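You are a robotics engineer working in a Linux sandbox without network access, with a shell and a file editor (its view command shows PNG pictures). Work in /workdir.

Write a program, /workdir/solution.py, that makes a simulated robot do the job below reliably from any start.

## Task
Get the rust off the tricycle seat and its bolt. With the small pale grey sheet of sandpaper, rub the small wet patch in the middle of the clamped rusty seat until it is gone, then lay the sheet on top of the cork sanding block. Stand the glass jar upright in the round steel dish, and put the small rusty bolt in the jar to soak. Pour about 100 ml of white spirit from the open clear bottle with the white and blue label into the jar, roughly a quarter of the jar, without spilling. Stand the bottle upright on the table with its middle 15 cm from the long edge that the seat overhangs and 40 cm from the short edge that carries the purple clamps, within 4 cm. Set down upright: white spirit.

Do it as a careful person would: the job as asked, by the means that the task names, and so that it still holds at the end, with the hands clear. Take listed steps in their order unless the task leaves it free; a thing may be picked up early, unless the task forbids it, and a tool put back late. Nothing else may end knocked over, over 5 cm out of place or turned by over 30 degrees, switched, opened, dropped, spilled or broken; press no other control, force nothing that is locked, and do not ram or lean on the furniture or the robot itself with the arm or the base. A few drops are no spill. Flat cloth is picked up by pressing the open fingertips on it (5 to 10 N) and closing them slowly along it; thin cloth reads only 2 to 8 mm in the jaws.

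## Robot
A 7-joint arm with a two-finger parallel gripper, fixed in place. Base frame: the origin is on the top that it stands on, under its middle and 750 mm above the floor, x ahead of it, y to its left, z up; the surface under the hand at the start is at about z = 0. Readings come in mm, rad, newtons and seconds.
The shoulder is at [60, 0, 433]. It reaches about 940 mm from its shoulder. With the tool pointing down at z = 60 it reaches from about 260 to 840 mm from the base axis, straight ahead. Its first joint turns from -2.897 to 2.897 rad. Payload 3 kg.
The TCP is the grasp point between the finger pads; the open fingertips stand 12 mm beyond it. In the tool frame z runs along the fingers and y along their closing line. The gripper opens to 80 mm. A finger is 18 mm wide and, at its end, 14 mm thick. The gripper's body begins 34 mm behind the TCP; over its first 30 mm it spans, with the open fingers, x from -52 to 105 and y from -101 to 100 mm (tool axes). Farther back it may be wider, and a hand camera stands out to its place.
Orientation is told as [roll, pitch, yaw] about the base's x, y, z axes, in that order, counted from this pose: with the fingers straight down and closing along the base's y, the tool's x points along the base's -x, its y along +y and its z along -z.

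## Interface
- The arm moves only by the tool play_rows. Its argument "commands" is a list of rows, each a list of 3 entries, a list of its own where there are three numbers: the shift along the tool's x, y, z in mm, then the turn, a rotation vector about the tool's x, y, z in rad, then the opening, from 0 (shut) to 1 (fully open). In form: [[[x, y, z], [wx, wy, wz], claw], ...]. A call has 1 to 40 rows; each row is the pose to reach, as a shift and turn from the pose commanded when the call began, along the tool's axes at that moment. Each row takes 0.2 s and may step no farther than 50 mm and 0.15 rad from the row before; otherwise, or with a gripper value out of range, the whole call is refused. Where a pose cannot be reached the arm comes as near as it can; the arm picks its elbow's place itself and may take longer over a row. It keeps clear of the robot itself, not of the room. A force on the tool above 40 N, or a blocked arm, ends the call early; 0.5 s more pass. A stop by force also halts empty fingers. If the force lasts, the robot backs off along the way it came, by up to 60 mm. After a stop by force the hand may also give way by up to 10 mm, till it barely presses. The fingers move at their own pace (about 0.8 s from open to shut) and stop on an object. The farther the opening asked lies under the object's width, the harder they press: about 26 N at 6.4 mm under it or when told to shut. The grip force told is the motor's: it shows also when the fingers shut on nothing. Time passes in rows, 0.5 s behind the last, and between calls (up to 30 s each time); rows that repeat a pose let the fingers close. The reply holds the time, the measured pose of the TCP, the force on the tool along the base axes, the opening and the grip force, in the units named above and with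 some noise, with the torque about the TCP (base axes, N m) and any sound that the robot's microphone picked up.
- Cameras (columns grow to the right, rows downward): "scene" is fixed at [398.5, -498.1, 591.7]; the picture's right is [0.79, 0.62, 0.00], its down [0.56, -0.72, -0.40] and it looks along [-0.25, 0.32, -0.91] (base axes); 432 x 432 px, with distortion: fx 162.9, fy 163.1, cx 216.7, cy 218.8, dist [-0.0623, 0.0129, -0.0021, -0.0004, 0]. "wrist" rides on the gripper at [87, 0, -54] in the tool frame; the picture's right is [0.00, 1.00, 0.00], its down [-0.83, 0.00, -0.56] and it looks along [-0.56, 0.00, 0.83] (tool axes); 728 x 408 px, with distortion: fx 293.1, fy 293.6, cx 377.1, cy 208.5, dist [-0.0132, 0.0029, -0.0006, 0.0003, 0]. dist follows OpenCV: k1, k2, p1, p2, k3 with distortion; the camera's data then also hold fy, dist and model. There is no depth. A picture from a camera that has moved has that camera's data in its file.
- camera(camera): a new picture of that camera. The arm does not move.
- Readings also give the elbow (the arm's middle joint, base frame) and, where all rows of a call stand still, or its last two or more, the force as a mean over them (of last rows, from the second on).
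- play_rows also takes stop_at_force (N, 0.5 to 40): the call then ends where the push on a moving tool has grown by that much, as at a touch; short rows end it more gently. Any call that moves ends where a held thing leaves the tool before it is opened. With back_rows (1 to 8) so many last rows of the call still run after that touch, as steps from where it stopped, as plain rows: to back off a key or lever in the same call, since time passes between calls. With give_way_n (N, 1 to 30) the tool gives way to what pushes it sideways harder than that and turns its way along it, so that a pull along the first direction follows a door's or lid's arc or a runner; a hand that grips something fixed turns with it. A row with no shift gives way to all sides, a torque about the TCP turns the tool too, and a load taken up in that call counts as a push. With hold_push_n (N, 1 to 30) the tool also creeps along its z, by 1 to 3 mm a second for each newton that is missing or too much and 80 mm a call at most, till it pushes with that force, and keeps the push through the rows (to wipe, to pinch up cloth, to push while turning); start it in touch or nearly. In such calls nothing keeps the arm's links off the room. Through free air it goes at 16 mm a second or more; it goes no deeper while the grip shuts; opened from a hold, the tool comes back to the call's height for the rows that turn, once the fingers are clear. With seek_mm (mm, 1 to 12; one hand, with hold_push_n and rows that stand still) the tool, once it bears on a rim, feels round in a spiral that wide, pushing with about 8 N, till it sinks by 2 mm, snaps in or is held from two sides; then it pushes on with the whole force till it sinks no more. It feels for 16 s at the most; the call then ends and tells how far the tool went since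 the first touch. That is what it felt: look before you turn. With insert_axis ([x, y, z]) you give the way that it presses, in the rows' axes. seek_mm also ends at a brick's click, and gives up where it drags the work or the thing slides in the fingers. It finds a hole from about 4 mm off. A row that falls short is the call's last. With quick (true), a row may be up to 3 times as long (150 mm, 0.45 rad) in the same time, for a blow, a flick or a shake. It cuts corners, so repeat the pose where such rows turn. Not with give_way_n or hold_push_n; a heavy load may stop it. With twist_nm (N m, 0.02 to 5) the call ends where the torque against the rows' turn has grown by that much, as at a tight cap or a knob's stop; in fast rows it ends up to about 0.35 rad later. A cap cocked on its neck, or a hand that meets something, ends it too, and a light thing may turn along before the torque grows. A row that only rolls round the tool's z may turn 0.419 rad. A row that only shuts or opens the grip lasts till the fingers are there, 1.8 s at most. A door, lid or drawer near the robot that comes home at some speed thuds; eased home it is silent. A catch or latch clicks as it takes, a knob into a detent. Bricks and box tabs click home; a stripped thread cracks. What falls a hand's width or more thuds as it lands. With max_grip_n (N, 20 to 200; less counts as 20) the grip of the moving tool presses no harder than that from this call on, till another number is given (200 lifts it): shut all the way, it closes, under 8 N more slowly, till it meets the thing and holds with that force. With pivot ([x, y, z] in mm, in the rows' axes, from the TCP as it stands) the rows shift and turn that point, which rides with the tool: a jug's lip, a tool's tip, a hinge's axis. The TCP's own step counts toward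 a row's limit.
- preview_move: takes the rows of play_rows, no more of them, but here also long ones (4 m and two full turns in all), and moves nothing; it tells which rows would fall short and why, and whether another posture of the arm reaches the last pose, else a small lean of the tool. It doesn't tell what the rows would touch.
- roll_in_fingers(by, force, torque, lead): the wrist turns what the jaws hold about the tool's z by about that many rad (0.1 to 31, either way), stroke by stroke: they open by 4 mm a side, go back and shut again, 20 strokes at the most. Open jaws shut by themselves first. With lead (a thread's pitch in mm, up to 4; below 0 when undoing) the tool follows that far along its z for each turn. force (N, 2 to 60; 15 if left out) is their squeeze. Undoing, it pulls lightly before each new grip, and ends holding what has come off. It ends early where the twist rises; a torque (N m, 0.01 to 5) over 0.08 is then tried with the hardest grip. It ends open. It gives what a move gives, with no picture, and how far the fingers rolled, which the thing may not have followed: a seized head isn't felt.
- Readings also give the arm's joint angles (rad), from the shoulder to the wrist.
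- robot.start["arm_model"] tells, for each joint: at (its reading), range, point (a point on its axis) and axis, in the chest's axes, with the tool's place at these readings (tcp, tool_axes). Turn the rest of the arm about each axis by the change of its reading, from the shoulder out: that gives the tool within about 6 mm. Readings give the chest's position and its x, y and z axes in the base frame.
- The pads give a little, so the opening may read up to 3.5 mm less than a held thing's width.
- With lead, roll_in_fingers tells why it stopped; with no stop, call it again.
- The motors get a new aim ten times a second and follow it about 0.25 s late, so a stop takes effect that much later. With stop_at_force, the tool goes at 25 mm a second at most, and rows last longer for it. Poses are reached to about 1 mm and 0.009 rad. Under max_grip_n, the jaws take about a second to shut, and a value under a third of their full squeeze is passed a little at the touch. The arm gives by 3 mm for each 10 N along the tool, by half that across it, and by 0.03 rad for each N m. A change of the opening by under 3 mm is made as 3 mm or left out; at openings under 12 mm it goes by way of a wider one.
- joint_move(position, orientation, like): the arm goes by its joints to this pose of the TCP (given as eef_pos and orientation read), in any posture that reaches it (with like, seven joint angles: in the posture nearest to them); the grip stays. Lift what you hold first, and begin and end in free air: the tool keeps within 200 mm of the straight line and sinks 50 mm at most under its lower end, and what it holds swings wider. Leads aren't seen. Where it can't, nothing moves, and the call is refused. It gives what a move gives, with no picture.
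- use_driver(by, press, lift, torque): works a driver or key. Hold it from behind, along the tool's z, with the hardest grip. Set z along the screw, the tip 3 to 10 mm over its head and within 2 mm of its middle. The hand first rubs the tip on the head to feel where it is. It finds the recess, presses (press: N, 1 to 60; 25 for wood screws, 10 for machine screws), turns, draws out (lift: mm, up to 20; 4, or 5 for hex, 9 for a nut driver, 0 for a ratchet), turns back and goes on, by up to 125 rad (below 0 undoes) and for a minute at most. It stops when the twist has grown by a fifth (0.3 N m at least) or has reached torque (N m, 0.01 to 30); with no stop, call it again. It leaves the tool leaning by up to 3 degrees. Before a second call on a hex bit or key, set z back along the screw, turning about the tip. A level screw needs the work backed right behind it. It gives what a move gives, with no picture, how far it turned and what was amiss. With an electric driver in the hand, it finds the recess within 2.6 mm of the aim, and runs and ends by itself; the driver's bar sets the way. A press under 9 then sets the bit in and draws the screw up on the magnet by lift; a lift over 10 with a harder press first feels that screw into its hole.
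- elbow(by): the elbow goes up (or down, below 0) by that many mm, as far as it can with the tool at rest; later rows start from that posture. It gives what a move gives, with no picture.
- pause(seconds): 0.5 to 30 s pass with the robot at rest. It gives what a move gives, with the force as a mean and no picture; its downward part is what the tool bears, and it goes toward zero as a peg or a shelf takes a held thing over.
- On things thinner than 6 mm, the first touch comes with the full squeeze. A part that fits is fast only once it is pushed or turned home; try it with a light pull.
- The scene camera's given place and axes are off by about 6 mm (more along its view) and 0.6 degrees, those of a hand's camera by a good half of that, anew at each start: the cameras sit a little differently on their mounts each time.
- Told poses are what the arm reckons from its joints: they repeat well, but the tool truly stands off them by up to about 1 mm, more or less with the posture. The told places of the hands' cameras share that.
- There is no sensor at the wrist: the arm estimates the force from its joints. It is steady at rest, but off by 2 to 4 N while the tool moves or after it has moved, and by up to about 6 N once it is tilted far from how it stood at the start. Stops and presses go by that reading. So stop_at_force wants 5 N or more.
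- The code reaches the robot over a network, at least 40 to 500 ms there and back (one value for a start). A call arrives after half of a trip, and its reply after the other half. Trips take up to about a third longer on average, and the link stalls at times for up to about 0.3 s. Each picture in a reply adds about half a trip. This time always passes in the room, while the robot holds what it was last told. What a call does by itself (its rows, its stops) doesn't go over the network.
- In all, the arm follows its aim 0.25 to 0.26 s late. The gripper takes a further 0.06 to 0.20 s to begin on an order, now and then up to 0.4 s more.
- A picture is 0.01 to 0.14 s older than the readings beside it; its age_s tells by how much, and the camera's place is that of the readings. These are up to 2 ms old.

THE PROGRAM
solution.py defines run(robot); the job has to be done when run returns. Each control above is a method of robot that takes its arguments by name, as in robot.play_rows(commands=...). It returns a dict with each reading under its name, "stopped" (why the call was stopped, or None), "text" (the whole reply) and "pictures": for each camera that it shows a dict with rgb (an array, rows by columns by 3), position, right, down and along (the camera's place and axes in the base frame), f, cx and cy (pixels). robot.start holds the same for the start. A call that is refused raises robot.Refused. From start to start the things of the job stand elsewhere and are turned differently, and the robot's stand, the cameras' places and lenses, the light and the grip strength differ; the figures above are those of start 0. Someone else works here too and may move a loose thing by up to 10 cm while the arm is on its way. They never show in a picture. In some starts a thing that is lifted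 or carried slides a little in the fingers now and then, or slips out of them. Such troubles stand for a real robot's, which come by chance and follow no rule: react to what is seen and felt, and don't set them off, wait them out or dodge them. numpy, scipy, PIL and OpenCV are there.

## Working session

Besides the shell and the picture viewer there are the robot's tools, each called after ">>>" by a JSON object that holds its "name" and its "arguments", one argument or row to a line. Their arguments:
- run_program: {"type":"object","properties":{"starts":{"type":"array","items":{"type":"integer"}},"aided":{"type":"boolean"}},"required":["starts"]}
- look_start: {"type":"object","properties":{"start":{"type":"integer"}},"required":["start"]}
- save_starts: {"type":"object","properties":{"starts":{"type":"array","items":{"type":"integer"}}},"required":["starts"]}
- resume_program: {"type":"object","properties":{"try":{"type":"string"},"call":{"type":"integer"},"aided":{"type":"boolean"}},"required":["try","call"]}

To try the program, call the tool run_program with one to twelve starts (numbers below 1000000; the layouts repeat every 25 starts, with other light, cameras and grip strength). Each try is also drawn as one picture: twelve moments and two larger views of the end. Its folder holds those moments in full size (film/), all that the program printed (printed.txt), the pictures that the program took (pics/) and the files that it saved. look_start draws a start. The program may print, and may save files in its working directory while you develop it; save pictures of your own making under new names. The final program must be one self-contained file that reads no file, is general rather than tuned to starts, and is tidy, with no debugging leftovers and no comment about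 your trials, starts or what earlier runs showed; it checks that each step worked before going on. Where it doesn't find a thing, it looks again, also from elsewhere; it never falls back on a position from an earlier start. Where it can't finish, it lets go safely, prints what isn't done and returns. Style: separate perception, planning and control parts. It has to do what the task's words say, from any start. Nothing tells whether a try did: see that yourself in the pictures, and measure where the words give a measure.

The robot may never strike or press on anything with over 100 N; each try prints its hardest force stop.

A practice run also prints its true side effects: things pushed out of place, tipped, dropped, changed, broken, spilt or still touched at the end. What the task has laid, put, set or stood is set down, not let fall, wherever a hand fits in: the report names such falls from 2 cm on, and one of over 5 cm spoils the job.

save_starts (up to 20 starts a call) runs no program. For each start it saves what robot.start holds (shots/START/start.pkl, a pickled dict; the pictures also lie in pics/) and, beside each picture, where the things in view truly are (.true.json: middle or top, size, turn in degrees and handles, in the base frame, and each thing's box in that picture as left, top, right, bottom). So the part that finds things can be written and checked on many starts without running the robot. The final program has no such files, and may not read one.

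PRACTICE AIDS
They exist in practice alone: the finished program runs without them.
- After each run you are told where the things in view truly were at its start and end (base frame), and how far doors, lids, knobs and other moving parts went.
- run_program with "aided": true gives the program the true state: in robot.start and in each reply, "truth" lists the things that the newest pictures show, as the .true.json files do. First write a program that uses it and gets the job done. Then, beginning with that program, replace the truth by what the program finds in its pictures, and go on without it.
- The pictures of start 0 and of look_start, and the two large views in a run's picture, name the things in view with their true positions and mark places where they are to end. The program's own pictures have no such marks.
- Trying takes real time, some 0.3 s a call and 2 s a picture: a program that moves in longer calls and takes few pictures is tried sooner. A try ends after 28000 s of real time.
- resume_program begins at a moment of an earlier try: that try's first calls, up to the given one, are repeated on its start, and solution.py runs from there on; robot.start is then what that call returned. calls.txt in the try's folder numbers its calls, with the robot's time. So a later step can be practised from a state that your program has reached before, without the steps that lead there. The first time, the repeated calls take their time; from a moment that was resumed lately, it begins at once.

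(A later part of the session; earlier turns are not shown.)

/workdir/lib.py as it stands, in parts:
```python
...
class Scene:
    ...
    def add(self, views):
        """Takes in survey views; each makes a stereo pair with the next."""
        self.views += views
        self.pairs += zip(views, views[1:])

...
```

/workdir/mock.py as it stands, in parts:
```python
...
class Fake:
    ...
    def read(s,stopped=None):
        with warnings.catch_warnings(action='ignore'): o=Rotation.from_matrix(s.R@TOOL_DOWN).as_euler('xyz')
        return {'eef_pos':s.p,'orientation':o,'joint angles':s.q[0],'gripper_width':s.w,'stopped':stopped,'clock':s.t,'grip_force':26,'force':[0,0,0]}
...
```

View /workdir/v/b.png

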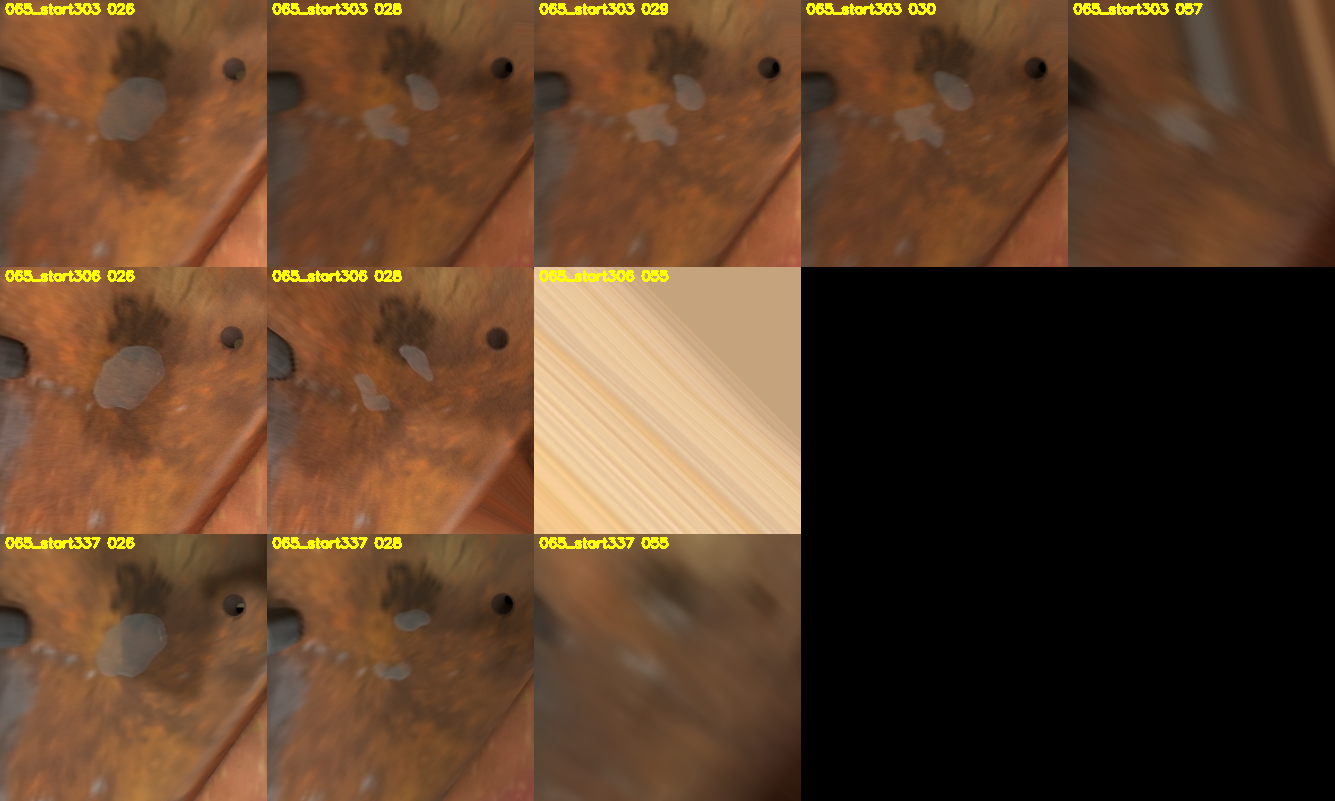

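View /workdir/v/a.png

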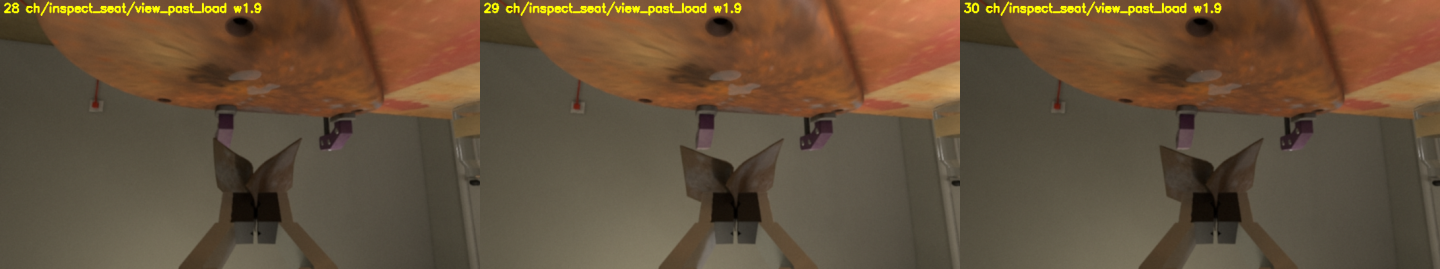

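```bash
cd /workdir; cat /tmp/mock.txt
```

```text
065_start329 84s sim263 ease0.13 rub_p:.... lay_s:j! stand:.3j.. soak_:j.3! pour:2j.2!!lip126 stand:.
060_start179 84s sim254 ease0.18 rub_p:.... lay_s:j! stand:j.3j.. soak_:.5! pour:3j!2!!lip126 stand:.
065_start303 33s sim223 ease0.40 rub_p:.!.. lay_s:. stand:.2.. soak_:.5! pour:j..!lip126 stand:.
065_start337 55s sim252 ease0.39 rub_p:..j.. lay_s:. stand:3.2.. soak_:3.3! pour:j.2!!lip126 stand:.
0 53s sim239 ease0.41 rub_p:.... lay_s:. stand:5!1.3.. soak_:.5! pour:j..!lip126 stand:.
1 59s sim209 ease0.20 rub_p:.... lay_s:. stand:4.3.. soak_:5!5! pour:j..!lip126 stand:.
2 128s sim230 ease0.43 rub_p:.18!j!. lay_s:. stand:... soak_:.. pour:..!lip126 stand:.
3 41s sim232 ease0.33 rub_p:.!.. lay_s:. stand:.2.. soak_:1.5! pour:j..!lip126 stand:.
4 26s sim90 ease0.40 rub_p:.5!j.. lay_s:j.FAIL(the sheet does not lie well on the block)
5 52s sim208 ease0.36 rub_p:.... lay_s:. stand:4.3.. soak_:5.5! pour:j..!lip126 stand:.
6 42s sim224 ease0.30 rub_p:.j!.. lay_s:. stand:.2.. soak_:1.1! pour:j..!lip126 stand:.
7 43s sim219 ease0.47 rub_p:.... lay_s:. stand:1.2.. soak_:1.3! pour:j..!lip126 stand:.
8 75s sim221 ease0.24 rub_p:.11!.. lay_s:. stand:1j.6.. soak_:1j.8j! pour:j..!lip128 stand:.
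9 54s sim208 ease0.53 rub_p:.... lay_s:. stand:.3.. soak_:.3! pour:j..!lip126 stand:.
10 46s sim208 ease0.35 rub_p:.6!.. lay_s:. stand:.2.. soak_:.1! pour:j..!lip126 stand:.
11 64s sim207 ease0.61 rub_p:.... lay_s:. stand:.6.. soak_:1.7! pour:j..!lip126 stand:.
12 53s sim246 ease0.28 rub_p:.... lay_s:. stand:3.6.. soak_:5j.3j! pour:j..!lip126 stand:.
13 75s sim223 ease0.29 rub_p:.j... lay_s:. stand:.3.. soak_:.5! pour:j..!lip126 stand:.
14 54s sim203 ease0.26 rub_p:.... lay_s:. stand:.3.. soak_:1.5! pour:j..!lip126 stand:.
15 66s sim215 ease0.80 rub_p:.4..j. lay_s:. stand:.2.. soak_:.1. pour:j..!lip126 stand:.
16 41s sim209 ease0.20 rub_p:.... lay_s:. stand:.1.. soak_:.1. pour:j..!lip126 stand:.
17 41s sim208 ease0.41 rub_p:.1... lay_s:. stand:.3.. soak_:.3! pour:j..!lip127 stand:.
18 56s sim209 ease0.32 rub_p:.... lay_s:. stand:.2.. soak_:.5! pour:j..!lip128 stand:.
19 43s sim212 ease0.56 rub_p:.... lay_s:. stand:.3.. soak_:.3! pour:j..!lip126 stand:.
```

```bash
sleep 100; tail -5 /tmp/mock.txt; cd /workdir; cat build.py; cat src/a_head.py src/g_scene.py src/s_scout.py
```

```text
20 67s sim207 ease0.48 rub_p:.... lay_s:. stand:.6.. soak_:1.5! pour:j..!lip126 stand:.
21 12s sim93 ease1.00 rub_p:.7!.. lay_s:.FAIL(the sheet does not lie well on the block)
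22 50s sim214 ease0.51 rub_p:.... lay_s:. stand:.2.. soak_:.2. pour:..!lip126 stand:.
23 56s sim203 ease0.21 rub_p:.5!.. lay_s:. stand:.3.. soak_:.6! pour:j..!lip126 stand:.
24 29s sim207 ease0.34 rub_p:.!.. lay_s:. stand:... soak_:.. pour:j..!lip126 stand:.
import glob,sys
parts=[open(f).read().strip('\n') for f in sorted(glob.glob('/workdir/src/*.py'))]
open('/workdir/'+(sys.argv[1] if len(sys.argv)>1 else 'lib.py'),'w').write('\n\n\n'.join(parts)+'\n')
import copy
import itertools
import warnings
from contextlib import suppress
from dataclasses import dataclass, field, replace
from functools import cached_property, partial

import cv2
import numpy as np
from scipy import ndimage
from scipy.optimize import brentq, least_squares
from scipy.spatial.transform import Rotation

UP = np.array([0.0, 0.0, 1.0])
TOOL_DOWN = np.diag([-1.0, 1.0, -1.0])
DEG = np.pi / 180


class Trouble(Exception):
    """A step did not work."""


class NoWay(Trouble):
    """The arm cannot get there."""


class FellShort(Trouble):
    """The arm did not get where it was sent."""


class Lost(Trouble):
    """A thing is nowhere to be seen."""


def unit(v):
    v = np.asarray(v, float)
    return v / np.linalg.norm(v, axis=-1, keepdims=True)


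def rotvec(matrix):
    return Rotation.from_matrix(matrix).as_rotvec()


def heading(angle):
    return np.stack([np.cos(angle), np.sin(angle), np.zeros_like(angle)], -1)


def bearing(v):
    v = np.asarray(v, float)
    return np.arctan2(v[..., 1], v[..., 0])


def wrap(angle):
    return (angle + np.pi) % (2 * np.pi) - np.pi


def at_height(point, z):
    return np.array([point[0], point[1], z], float)


def apart(a, b):
    """Horizontal distance."""
    return float(np.hypot(a[0] - b[0], a[1] - b[1]))


def around(count):
    return np.arange(count) * 2 * np.pi / count


def cylinder(radius, heights):
    """Points round the z axis."""
    return np.vstack([heading(around(16)) * radius + UP * z for z in heights])


def pose(place, yaw, lean=0.0, roll=0.0):
    """A tool pose: the fingers lean from straight down toward yaw, and are rolled about themselves."""
    return np.array([*place, yaw, lean, roll], float)


def axes_of(poses):
    angles = np.asarray(poses, float)[..., 3:]
    flat = angles.reshape(-1, 3) * [1, -1, 1] + [0, np.pi, 0]
    return Rotation.from_euler("ZYZ", flat).as_matrix().reshape(*angles.shape, 3)


def shifted(tool_pose, shift):
    return tool_pose + np.r_[shift, 0, 0, 0]


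def raised(tool_pose, height):
    return shifted(tool_pose, UP * height)
class Scene:
    """What is known of the bench: it is built from survey views and kept up to date from near views."""

    FINDERS = {"bottle": (find_bottle, 0.42), "dish": (find_dish, 0.52), "jar": (find_jar, 0.39),
               "block": (find_block, 0.72), "sheet": (find_sheet, 0.62), "bolt": (find_bolt, 0.78)}
    FLAT, STACKS = {"block", "sheet", "bolt"}, [{"jar", "dish"}, {"sheet", "block"}]
    NEAR, BERTH, LEAST_DETAIL, FAVOUR = 170.0, 16.0, 0.5, 0.11

    def __init__(self):
        self.mount = np.zeros(6)
        self.views, self.pairs, self.reliefs = [], [], []
        self.things, self.unsure, self.vacated = {}, set(), {}
        self.middle = self.clamps = self.corner = self.seat = self.clutter = None

    def add(self, views):
        """Takes in survey views; each makes a stereo pair with the next."""
        self.views += views
        self.pairs += zip(views, views[1:])

    def sketch(self, start):
        """Sets the middle of the area that the clamps and the large things take."""
        overhead = Overhead(self.views, Grid(start, 680, 4.0))
        clamps, score = find_clamps(overhead)
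        places = [clamps if score > 0.4 else start, start]
        for name in ("dish", "bottle"):
            finder, enough = self.FINDERS[name]
            thing, score = finder(overhead)
            places += [thing.place] * (score > 0.8 * enough)
        self.middle = at_height((np.min(places, 0) + np.max(places, 0)) / 2, 0)

    def build(self):
        """Makes out everything anew from all survey views; tells whether the corner and the seat are found."""
        self.mount = find_mount(self.views, Grid(self.middle, 350, 1.5))
        for view in self.views:
            view.correct(self.mount)
        self.reliefs = [Relief(*pair) for pair in self.pairs]
        self.clamps, clamps_score = find_clamps(Overhead(self.views, Grid(self.middle, 600, 5.0)))
        overhead = Overhead(self.views, Grid(self.clamps, 520, 3.0), self.reliefs)
        self.corner, corner_score = find_corner(overhead, self.clamps)
        seat, seat_score = find_seat(overhead, self.clamps)
        self.seat = Solid(seat, 85.0, SEAT_TOP)
        self.things, self.unsure, self.clutter = {}, set(), None
        for name, (finder, enough) in self.FINDERS.items():
            if name == "sheet":
                self.clutter = Clutter(self.reliefs, self.corner, [STAND_PLATE, *self.things.values()])
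            self.things[name], score = finder(self.overhead_for(name, self.views, self.reliefs))
            if score < enough:
                self.unsure.add(name)
        return clamps_score > 0.4 and corner_score > 0.2 and 0.8 < seat_score < 1.6

    def overhead_for(self, name, views, reliefs):
        """The bench, set up to look for a thing where it has room and the views show enough."""
        if name in self.FLAT:
            views = [view.past(self.things[other] for other in {"bottle", "jar"} - self.unsure) for view in views]
        overhead = Overhead(views, Grid(self.corner.work_area, 500, 2.5), reliefs)
        overhead.allowed = self.room_for(name, overhead.grid.at(0)) & (overhead.detail > self.LEAST_DETAIL)
        return overhead

    def obstacles(self, *but):
        solids = {"seat": self.seat, "clutter": self.clutter, **self.things}
        return [replace(solid, radius=self.BERTH) if name == "bolt" else solid
                for name, solid in solids.items() if name not in but]

    def room_for(self, name, points):
        """Where on the bench the middle of a thing can lie."""
        room = (self.corner.inside(points) > 5) & (STAND_PLATE.distance(points) > 0) & (self.seat.distance(points) > 0)
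        if self.clutter is not None and name in self.FLAT:
            room &= ~self.clutter.covers(points)
        for other, thing in self.things.items():
            if other != name and other not in self.unsure and {name, other} not in self.STACKS:
                room &= replace(thing, wall=np.inf).distance(points) > 0
        return room

    def supports(self, name):
        """The heights on which a thing may rest, each with what it then rests on."""
        rests = {"jar": [(DISH_FLOOR, self.things["dish"])],
                 "sheet": [(BLOCK_SIZE[2], self.things["block"]), (SEAT_TOP, self.seat)]}
        return [(0.0, None)] + rests.get(name, [])

    def look_for(self, name, view, near, held=None):
        """Finds a thing in a near view, round a place, and keeps it; returns None if it is not there."""
        finder, enough = self.FINDERS[name]
        if "bottle" not in (name, held):
            view = view.past([self.things["bottle"]])
        overhead = Overhead([view], Grid(near, self.NEAR, 1.25))
        ground, fits, known = overhead.grid.at(0), [], self.things[name].place
        if name not in self.unsure:
            overhead.favour = self.FAVOUR * np.clip(2 - np.linalg.norm(overhead.grid.xy - known[:2], axis=2) / 9, 0, 1)
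        for foot, support in self.supports(name):
            if support is None:
                overhead.allowed = self.room_for(name, ground)
                if name == "jar":
                    overhead.allowed &= np.linalg.norm(ground - self.things["dish"].place, axis=2) > DISH_RADIUS
                fits.append(finder(overhead))
            else:
                overhead.allowed = replace(support, wall=np.inf).distance(ground) < 0
                fits += [finder(overhead, foot)] if overhead.allowed.any() else []
        thing, score = max(fits, key=lambda fit: fit[1])
        if score < enough:
            return None
        if self.clutter.covers(thing.place + cylinder(thing.radius, [0])).mean() > 0.5:
            self.clutter.give_up(thing)
        self.things[name] = thing
        self.unsure.discard(name)
        return thing

    def expect(self, name, foot):
        """Notes a thing as resting on a point, till it is seen."""
        thing = self.things[name]
        self.things[name] = replace(thing, place=foot, top=thing.top + foot[2] - thing.place[2])

    def lose(self, name, near):
        """Notes a thing as lying under a point; if it fell from there, it may have gone anywhere."""
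        self.expect(name, at_height(near, 0))
        if near[2] > 40:
            self.unsure.add(name)

    def guesses(self, name, pairs):
        """The likeliest places of a thing: on what it may rest on, and by some new stereo pairs of views."""
        yield from (support.place for _, support in self.supports(name)[1:])
        if pairs:
            overhead = self.overhead_for(name, sum(pairs, []), [Relief(*pair) for pair in pairs])
            for _ in range(5):
                place = self.FINDERS[name][0](overhead)[0].place
                overhead.allowed &= np.linalg.norm(overhead.grid.xy - place[:2], axis=2) > 80
                yield place

    def room_at(self, spots, name):
        """How far some spots on the bench are from all things but one, and from the edges."""
        solids = [replace(thing, wall=np.inf) for other, thing in self.things.items() if other != name]
        gaps = [solid.distance(spots) for solid in solids + [self.seat, STAND_PLATE]]
        return np.min(gaps + [self.clutter.distance(spots + UP * Clutter.IGNORED), self.corner.inside(spots)], 0)

    def free_spot(self, near, name, within=18.0):
        """The spot close to a place where a thing has the most room."""
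        spots = at_height(near, 0) + np.vstack([heading(around(12)) * radius for radius in np.linspace(0, within, 4)])
        room = np.minimum(self.room_at(spots, name), self.things[name].radius + 20)
        return spots[np.argmax(room - 0.1 * np.linalg.norm(spots[:, :2] - near[:2], axis=1))]

    def bare_spots(self, name):
        """Spots that are known to be bare, since things have lain there or are to; the thing's own comes last."""
        places = [self.vacated[other] for other in sorted(self.vacated, key=lambda other: other == name)]
        spots = [self.free_spot(place, name) for place in [self.bottle_goal, *places]]
        return [spot for spot in spots if self.room_at(spot, name) > self.things[name].radius] or spots[-1:]

    @property
    def jar_in_dish(self):
        jar, dish = self.things["jar"], self.things["dish"]
        return jar.place[2] > 0 and apart(jar.place, dish.place) < DISH_RADIUS - JAR_RADIUS

    @property
    def bottle_goal(self):
        return self.corner.spot(GOAL_FROM_LONG_EDGE, GOAL_FROM_SHORT_EDGE)
class Scout:
    """Moves the hand's camera about till the scene is made out, and brings the hand to things."""

    LOOKS = {"bottle": (130, 270), "dish": (20, 260), "jar": (70, 220), "block": (30, 210), "sheet": (0, 190),
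             "bolt": (15, 190)}
    # From the long edge, from the short edge, and the least height to look from.
    TOUR = [(140, 370, 280), (140, 620, 400), (400, 620, 400), (470, 380, 280), (470, 130, 280)]

    def __init__(self, arm, planner, scene):
        self.arm, self.planner, self.scene = arm, planner, scene
        self.hold = None
        self.turns = itertools.cycle(np.array([0, 60, -60, 120, -120, 180]) * DEG)

    @property
    def load(self):
        return finger_spheres(self.arm.width) if self.hold is None else self.hold.spheres

    def obstacles(self, *but):
        return self.scene.obstacles(*but, self.hold and self.hold.NAME)

    def view(self):
        view = View(self.arm.picture(), self.arm.place, self.arm.axes, self.arm.width)
        view.correct(self.scene.mount)
        return view

    def view_past_load(self):
        view = self.view()
        if self.hold:
            view.hide(view.at_hand(self.hold.bulk))
        return view

    def go(self, ways):
        """Brings the hand to the beginning of the best route; returns the way's index and that route."""
        for _ in range(4):
            way, plan = self.planner.choose(self.arm.pose, self.arm.joints, ways)
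            if self.arm.enter(plan, **(self.hold.PACE if self.hold else {})):
                return way, plan.route
            self.planner.refused.append(plan.entry)
        raise NoWay("the robot refuses the postures that lead there")

    def can_go(self, ways):
        try:
            return bool(self.planner.choose(self.arm.pose, self.arm.joints, ways))
        except NoWay:
            return False

    def views_along(self, ways):
        """A view from each pose of a route, if the arm can get there."""
        try:
            _, route = self.go(ways)
        except NoWay:
            return []
        views = [self.view_past_load()]
        for tool_pose in route[1:]:
            self.arm.move(tool_pose)
            views.append(self.view_past_load())
        return views

    def tour(self):
        """Stereo pairs of views of the seat and all over the bench next to it, from other sides each time."""
        scene, turn, pairs = self.scene, next(self.turns), []
        for target, lowest in [(scene.seat.place, 280), *((scene.corner.spot(*spot), z) for *spot, z in self.TOUR)]:
            yaw, heights = bearing(target - scene.corner.work_area) + turn, np.arange(lowest, 401, 60)
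            pairs.append(self.views_along(stereo_look(target, yaw, heights, self.obstacles())))
        return [pair for pair in pairs if pair]

    def survey(self):
        scene = self.scene
        scene.add(self.views_along(panorama(self.arm.place)))
        scene.sketch(self.arm.place)
        for turn in np.array([-60, 60, 180]) * DEG:
            scene.add(self.views_along(stereo_look(scene.middle, outward(scene.middle) + turn, [400], [])))
        scene.build()
        for _ in range(3):
            for pair in self.tour():
                scene.add(pair)
            if scene.build():
                return
        raise Trouble("the seat and the bench's edges are not to be made out")

    def look_from(self, target, distance, elevations=(56, 42, 28), used=()):
        self.go(near_look(target, distance, elevations, self.obstacles(), self.load, used, 14 * DEG * bool(self.hold)))

    def find(self, name, near):
        """Looks for a thing round a place, from where the hand is and past what it holds."""
        return self.scene.look_for(name, self.view_past_load(), near)

    def places_to_search(self, name):
        """Where a thing was last seen, to be looked at from two sides, and then what a new tour suggests."""
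        yield from [self.scene.things[name].place] * 2
        yield from self.scene.guesses(name, self.tour())

    def locate(self, name):
        """Looks for a thing from near by till it is found."""
        self.scene.unsure.add(name)
        if self.hold and self.hold.UPRIGHT:
            raise Trouble(f"the {name} is not to be seen past the {self.hold.NAME}")
        height, distance = self.LOOKS[name]
        for place in self.places_to_search(name):
            try:
                self.look_from(place + UP * height, distance, used=[self.arm.angles[0]])
            except NoWay:
                continue
            if self.find(name, place):
                return self.scene.things[name]
        raise Lost(f"the {name} is not to be seen")

    def see(self, name):
        """Finds a thing again: from where the hand is, or else from elsewhere."""
        return self.find(name, self.scene.things[name].place) or self.locate(name)

    def approach(self, name, ways_to):
        """Goes to where a route to a thing begins, and fits the route to what is seen from there."""
        for _ in range(5):
            planned = self.scene.things[name]
            try:
                way, route = self.go(ways_to(planned))
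            except NoWay:
                self.scene.unsure.add(name)
                raise
            seen = self.find(name, planned.place)
            if seen is None:
                self.locate(name)
            elif (np.linalg.norm(seen.place - planned.place) < 10 and abs(seen.top - planned.top) < 1
                  and abs(np.sin(seen.yaw - planned.yaw)) < 0.12):
                return way, shifted(route, seen.place - planned.place)
        raise Trouble(f"the {name} is not where it is looked for")
```

```bash
cd /workdir && grep -n "^#\|^ *# " src/*.py | cut -c1-160; awk 'length>120{print FILENAME":"FNR": "length}' src/*.py; python - <<'E'
import ast,re,collections
src=open('/workdir/lib.py').read();t=ast.parse(src)
names=collections.Counter(re.findall(r'[A-Za-z_]\w*',src))
defs=set()
for n in ast.walk(t):
    if isinstance(n,(ast.FunctionDef,ast.ClassDef)): defs.add(n.name)
    if isinstance(n,ast.Name) and isinstance(n.ctx,ast.Store): defs.add(n.id)
    if isinstance(n,ast.Attribute) and isinstance(n.ctx,ast.Store): defs.add(n.attr)
    if isinstance(n,ast.alias): defs.add(n.asname or n.name)
print([d for d in defs if names[d]<2])
for f in ast.walk(t):
    if isinstance(f,ast.FunctionDef):
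        loads={n.id for n in ast.walk(f) if isinstance(n,ast.Name) and isinstance(n.ctx,ast.Load)}
        un=[a.arg for a in f.args.args if a.arg not in loads and a.arg!='self']+[n.id for n in ast.walk(f) if isinstance(n,ast.Name) and isinstance(n.ctx,ast.Store) and n.id not in loads and n.id!='_']
        if un: print(f.name,un)
E
```

```text
src/p_plan.py:58:    # Spheres by their offsets along the fifth and sixth joint's axes, or the second's, and their radii.
src/p_plan.py:61:    # The robot keeps its gripper a good way off its own trunk.
src/s_scout.py:6:    # From the long edge, from the short edge, and the least height to look from.
src/c_view.py:57: 122
src/c_view.py:143: 121
src/d_find.py:27: 122
src/d_find.py:66: 121
src/e_room.py:146: 124
src/p_plan.py:59: 124
src/q_routes.py:163: 124
src/q_routes.py:269: 124
['JAR_NECK']
brightness ['cell']
greyness ['cell']
redness ['cell']
purple ['cell']
speckle ['cell']
at ['foot', 'yaw']
```

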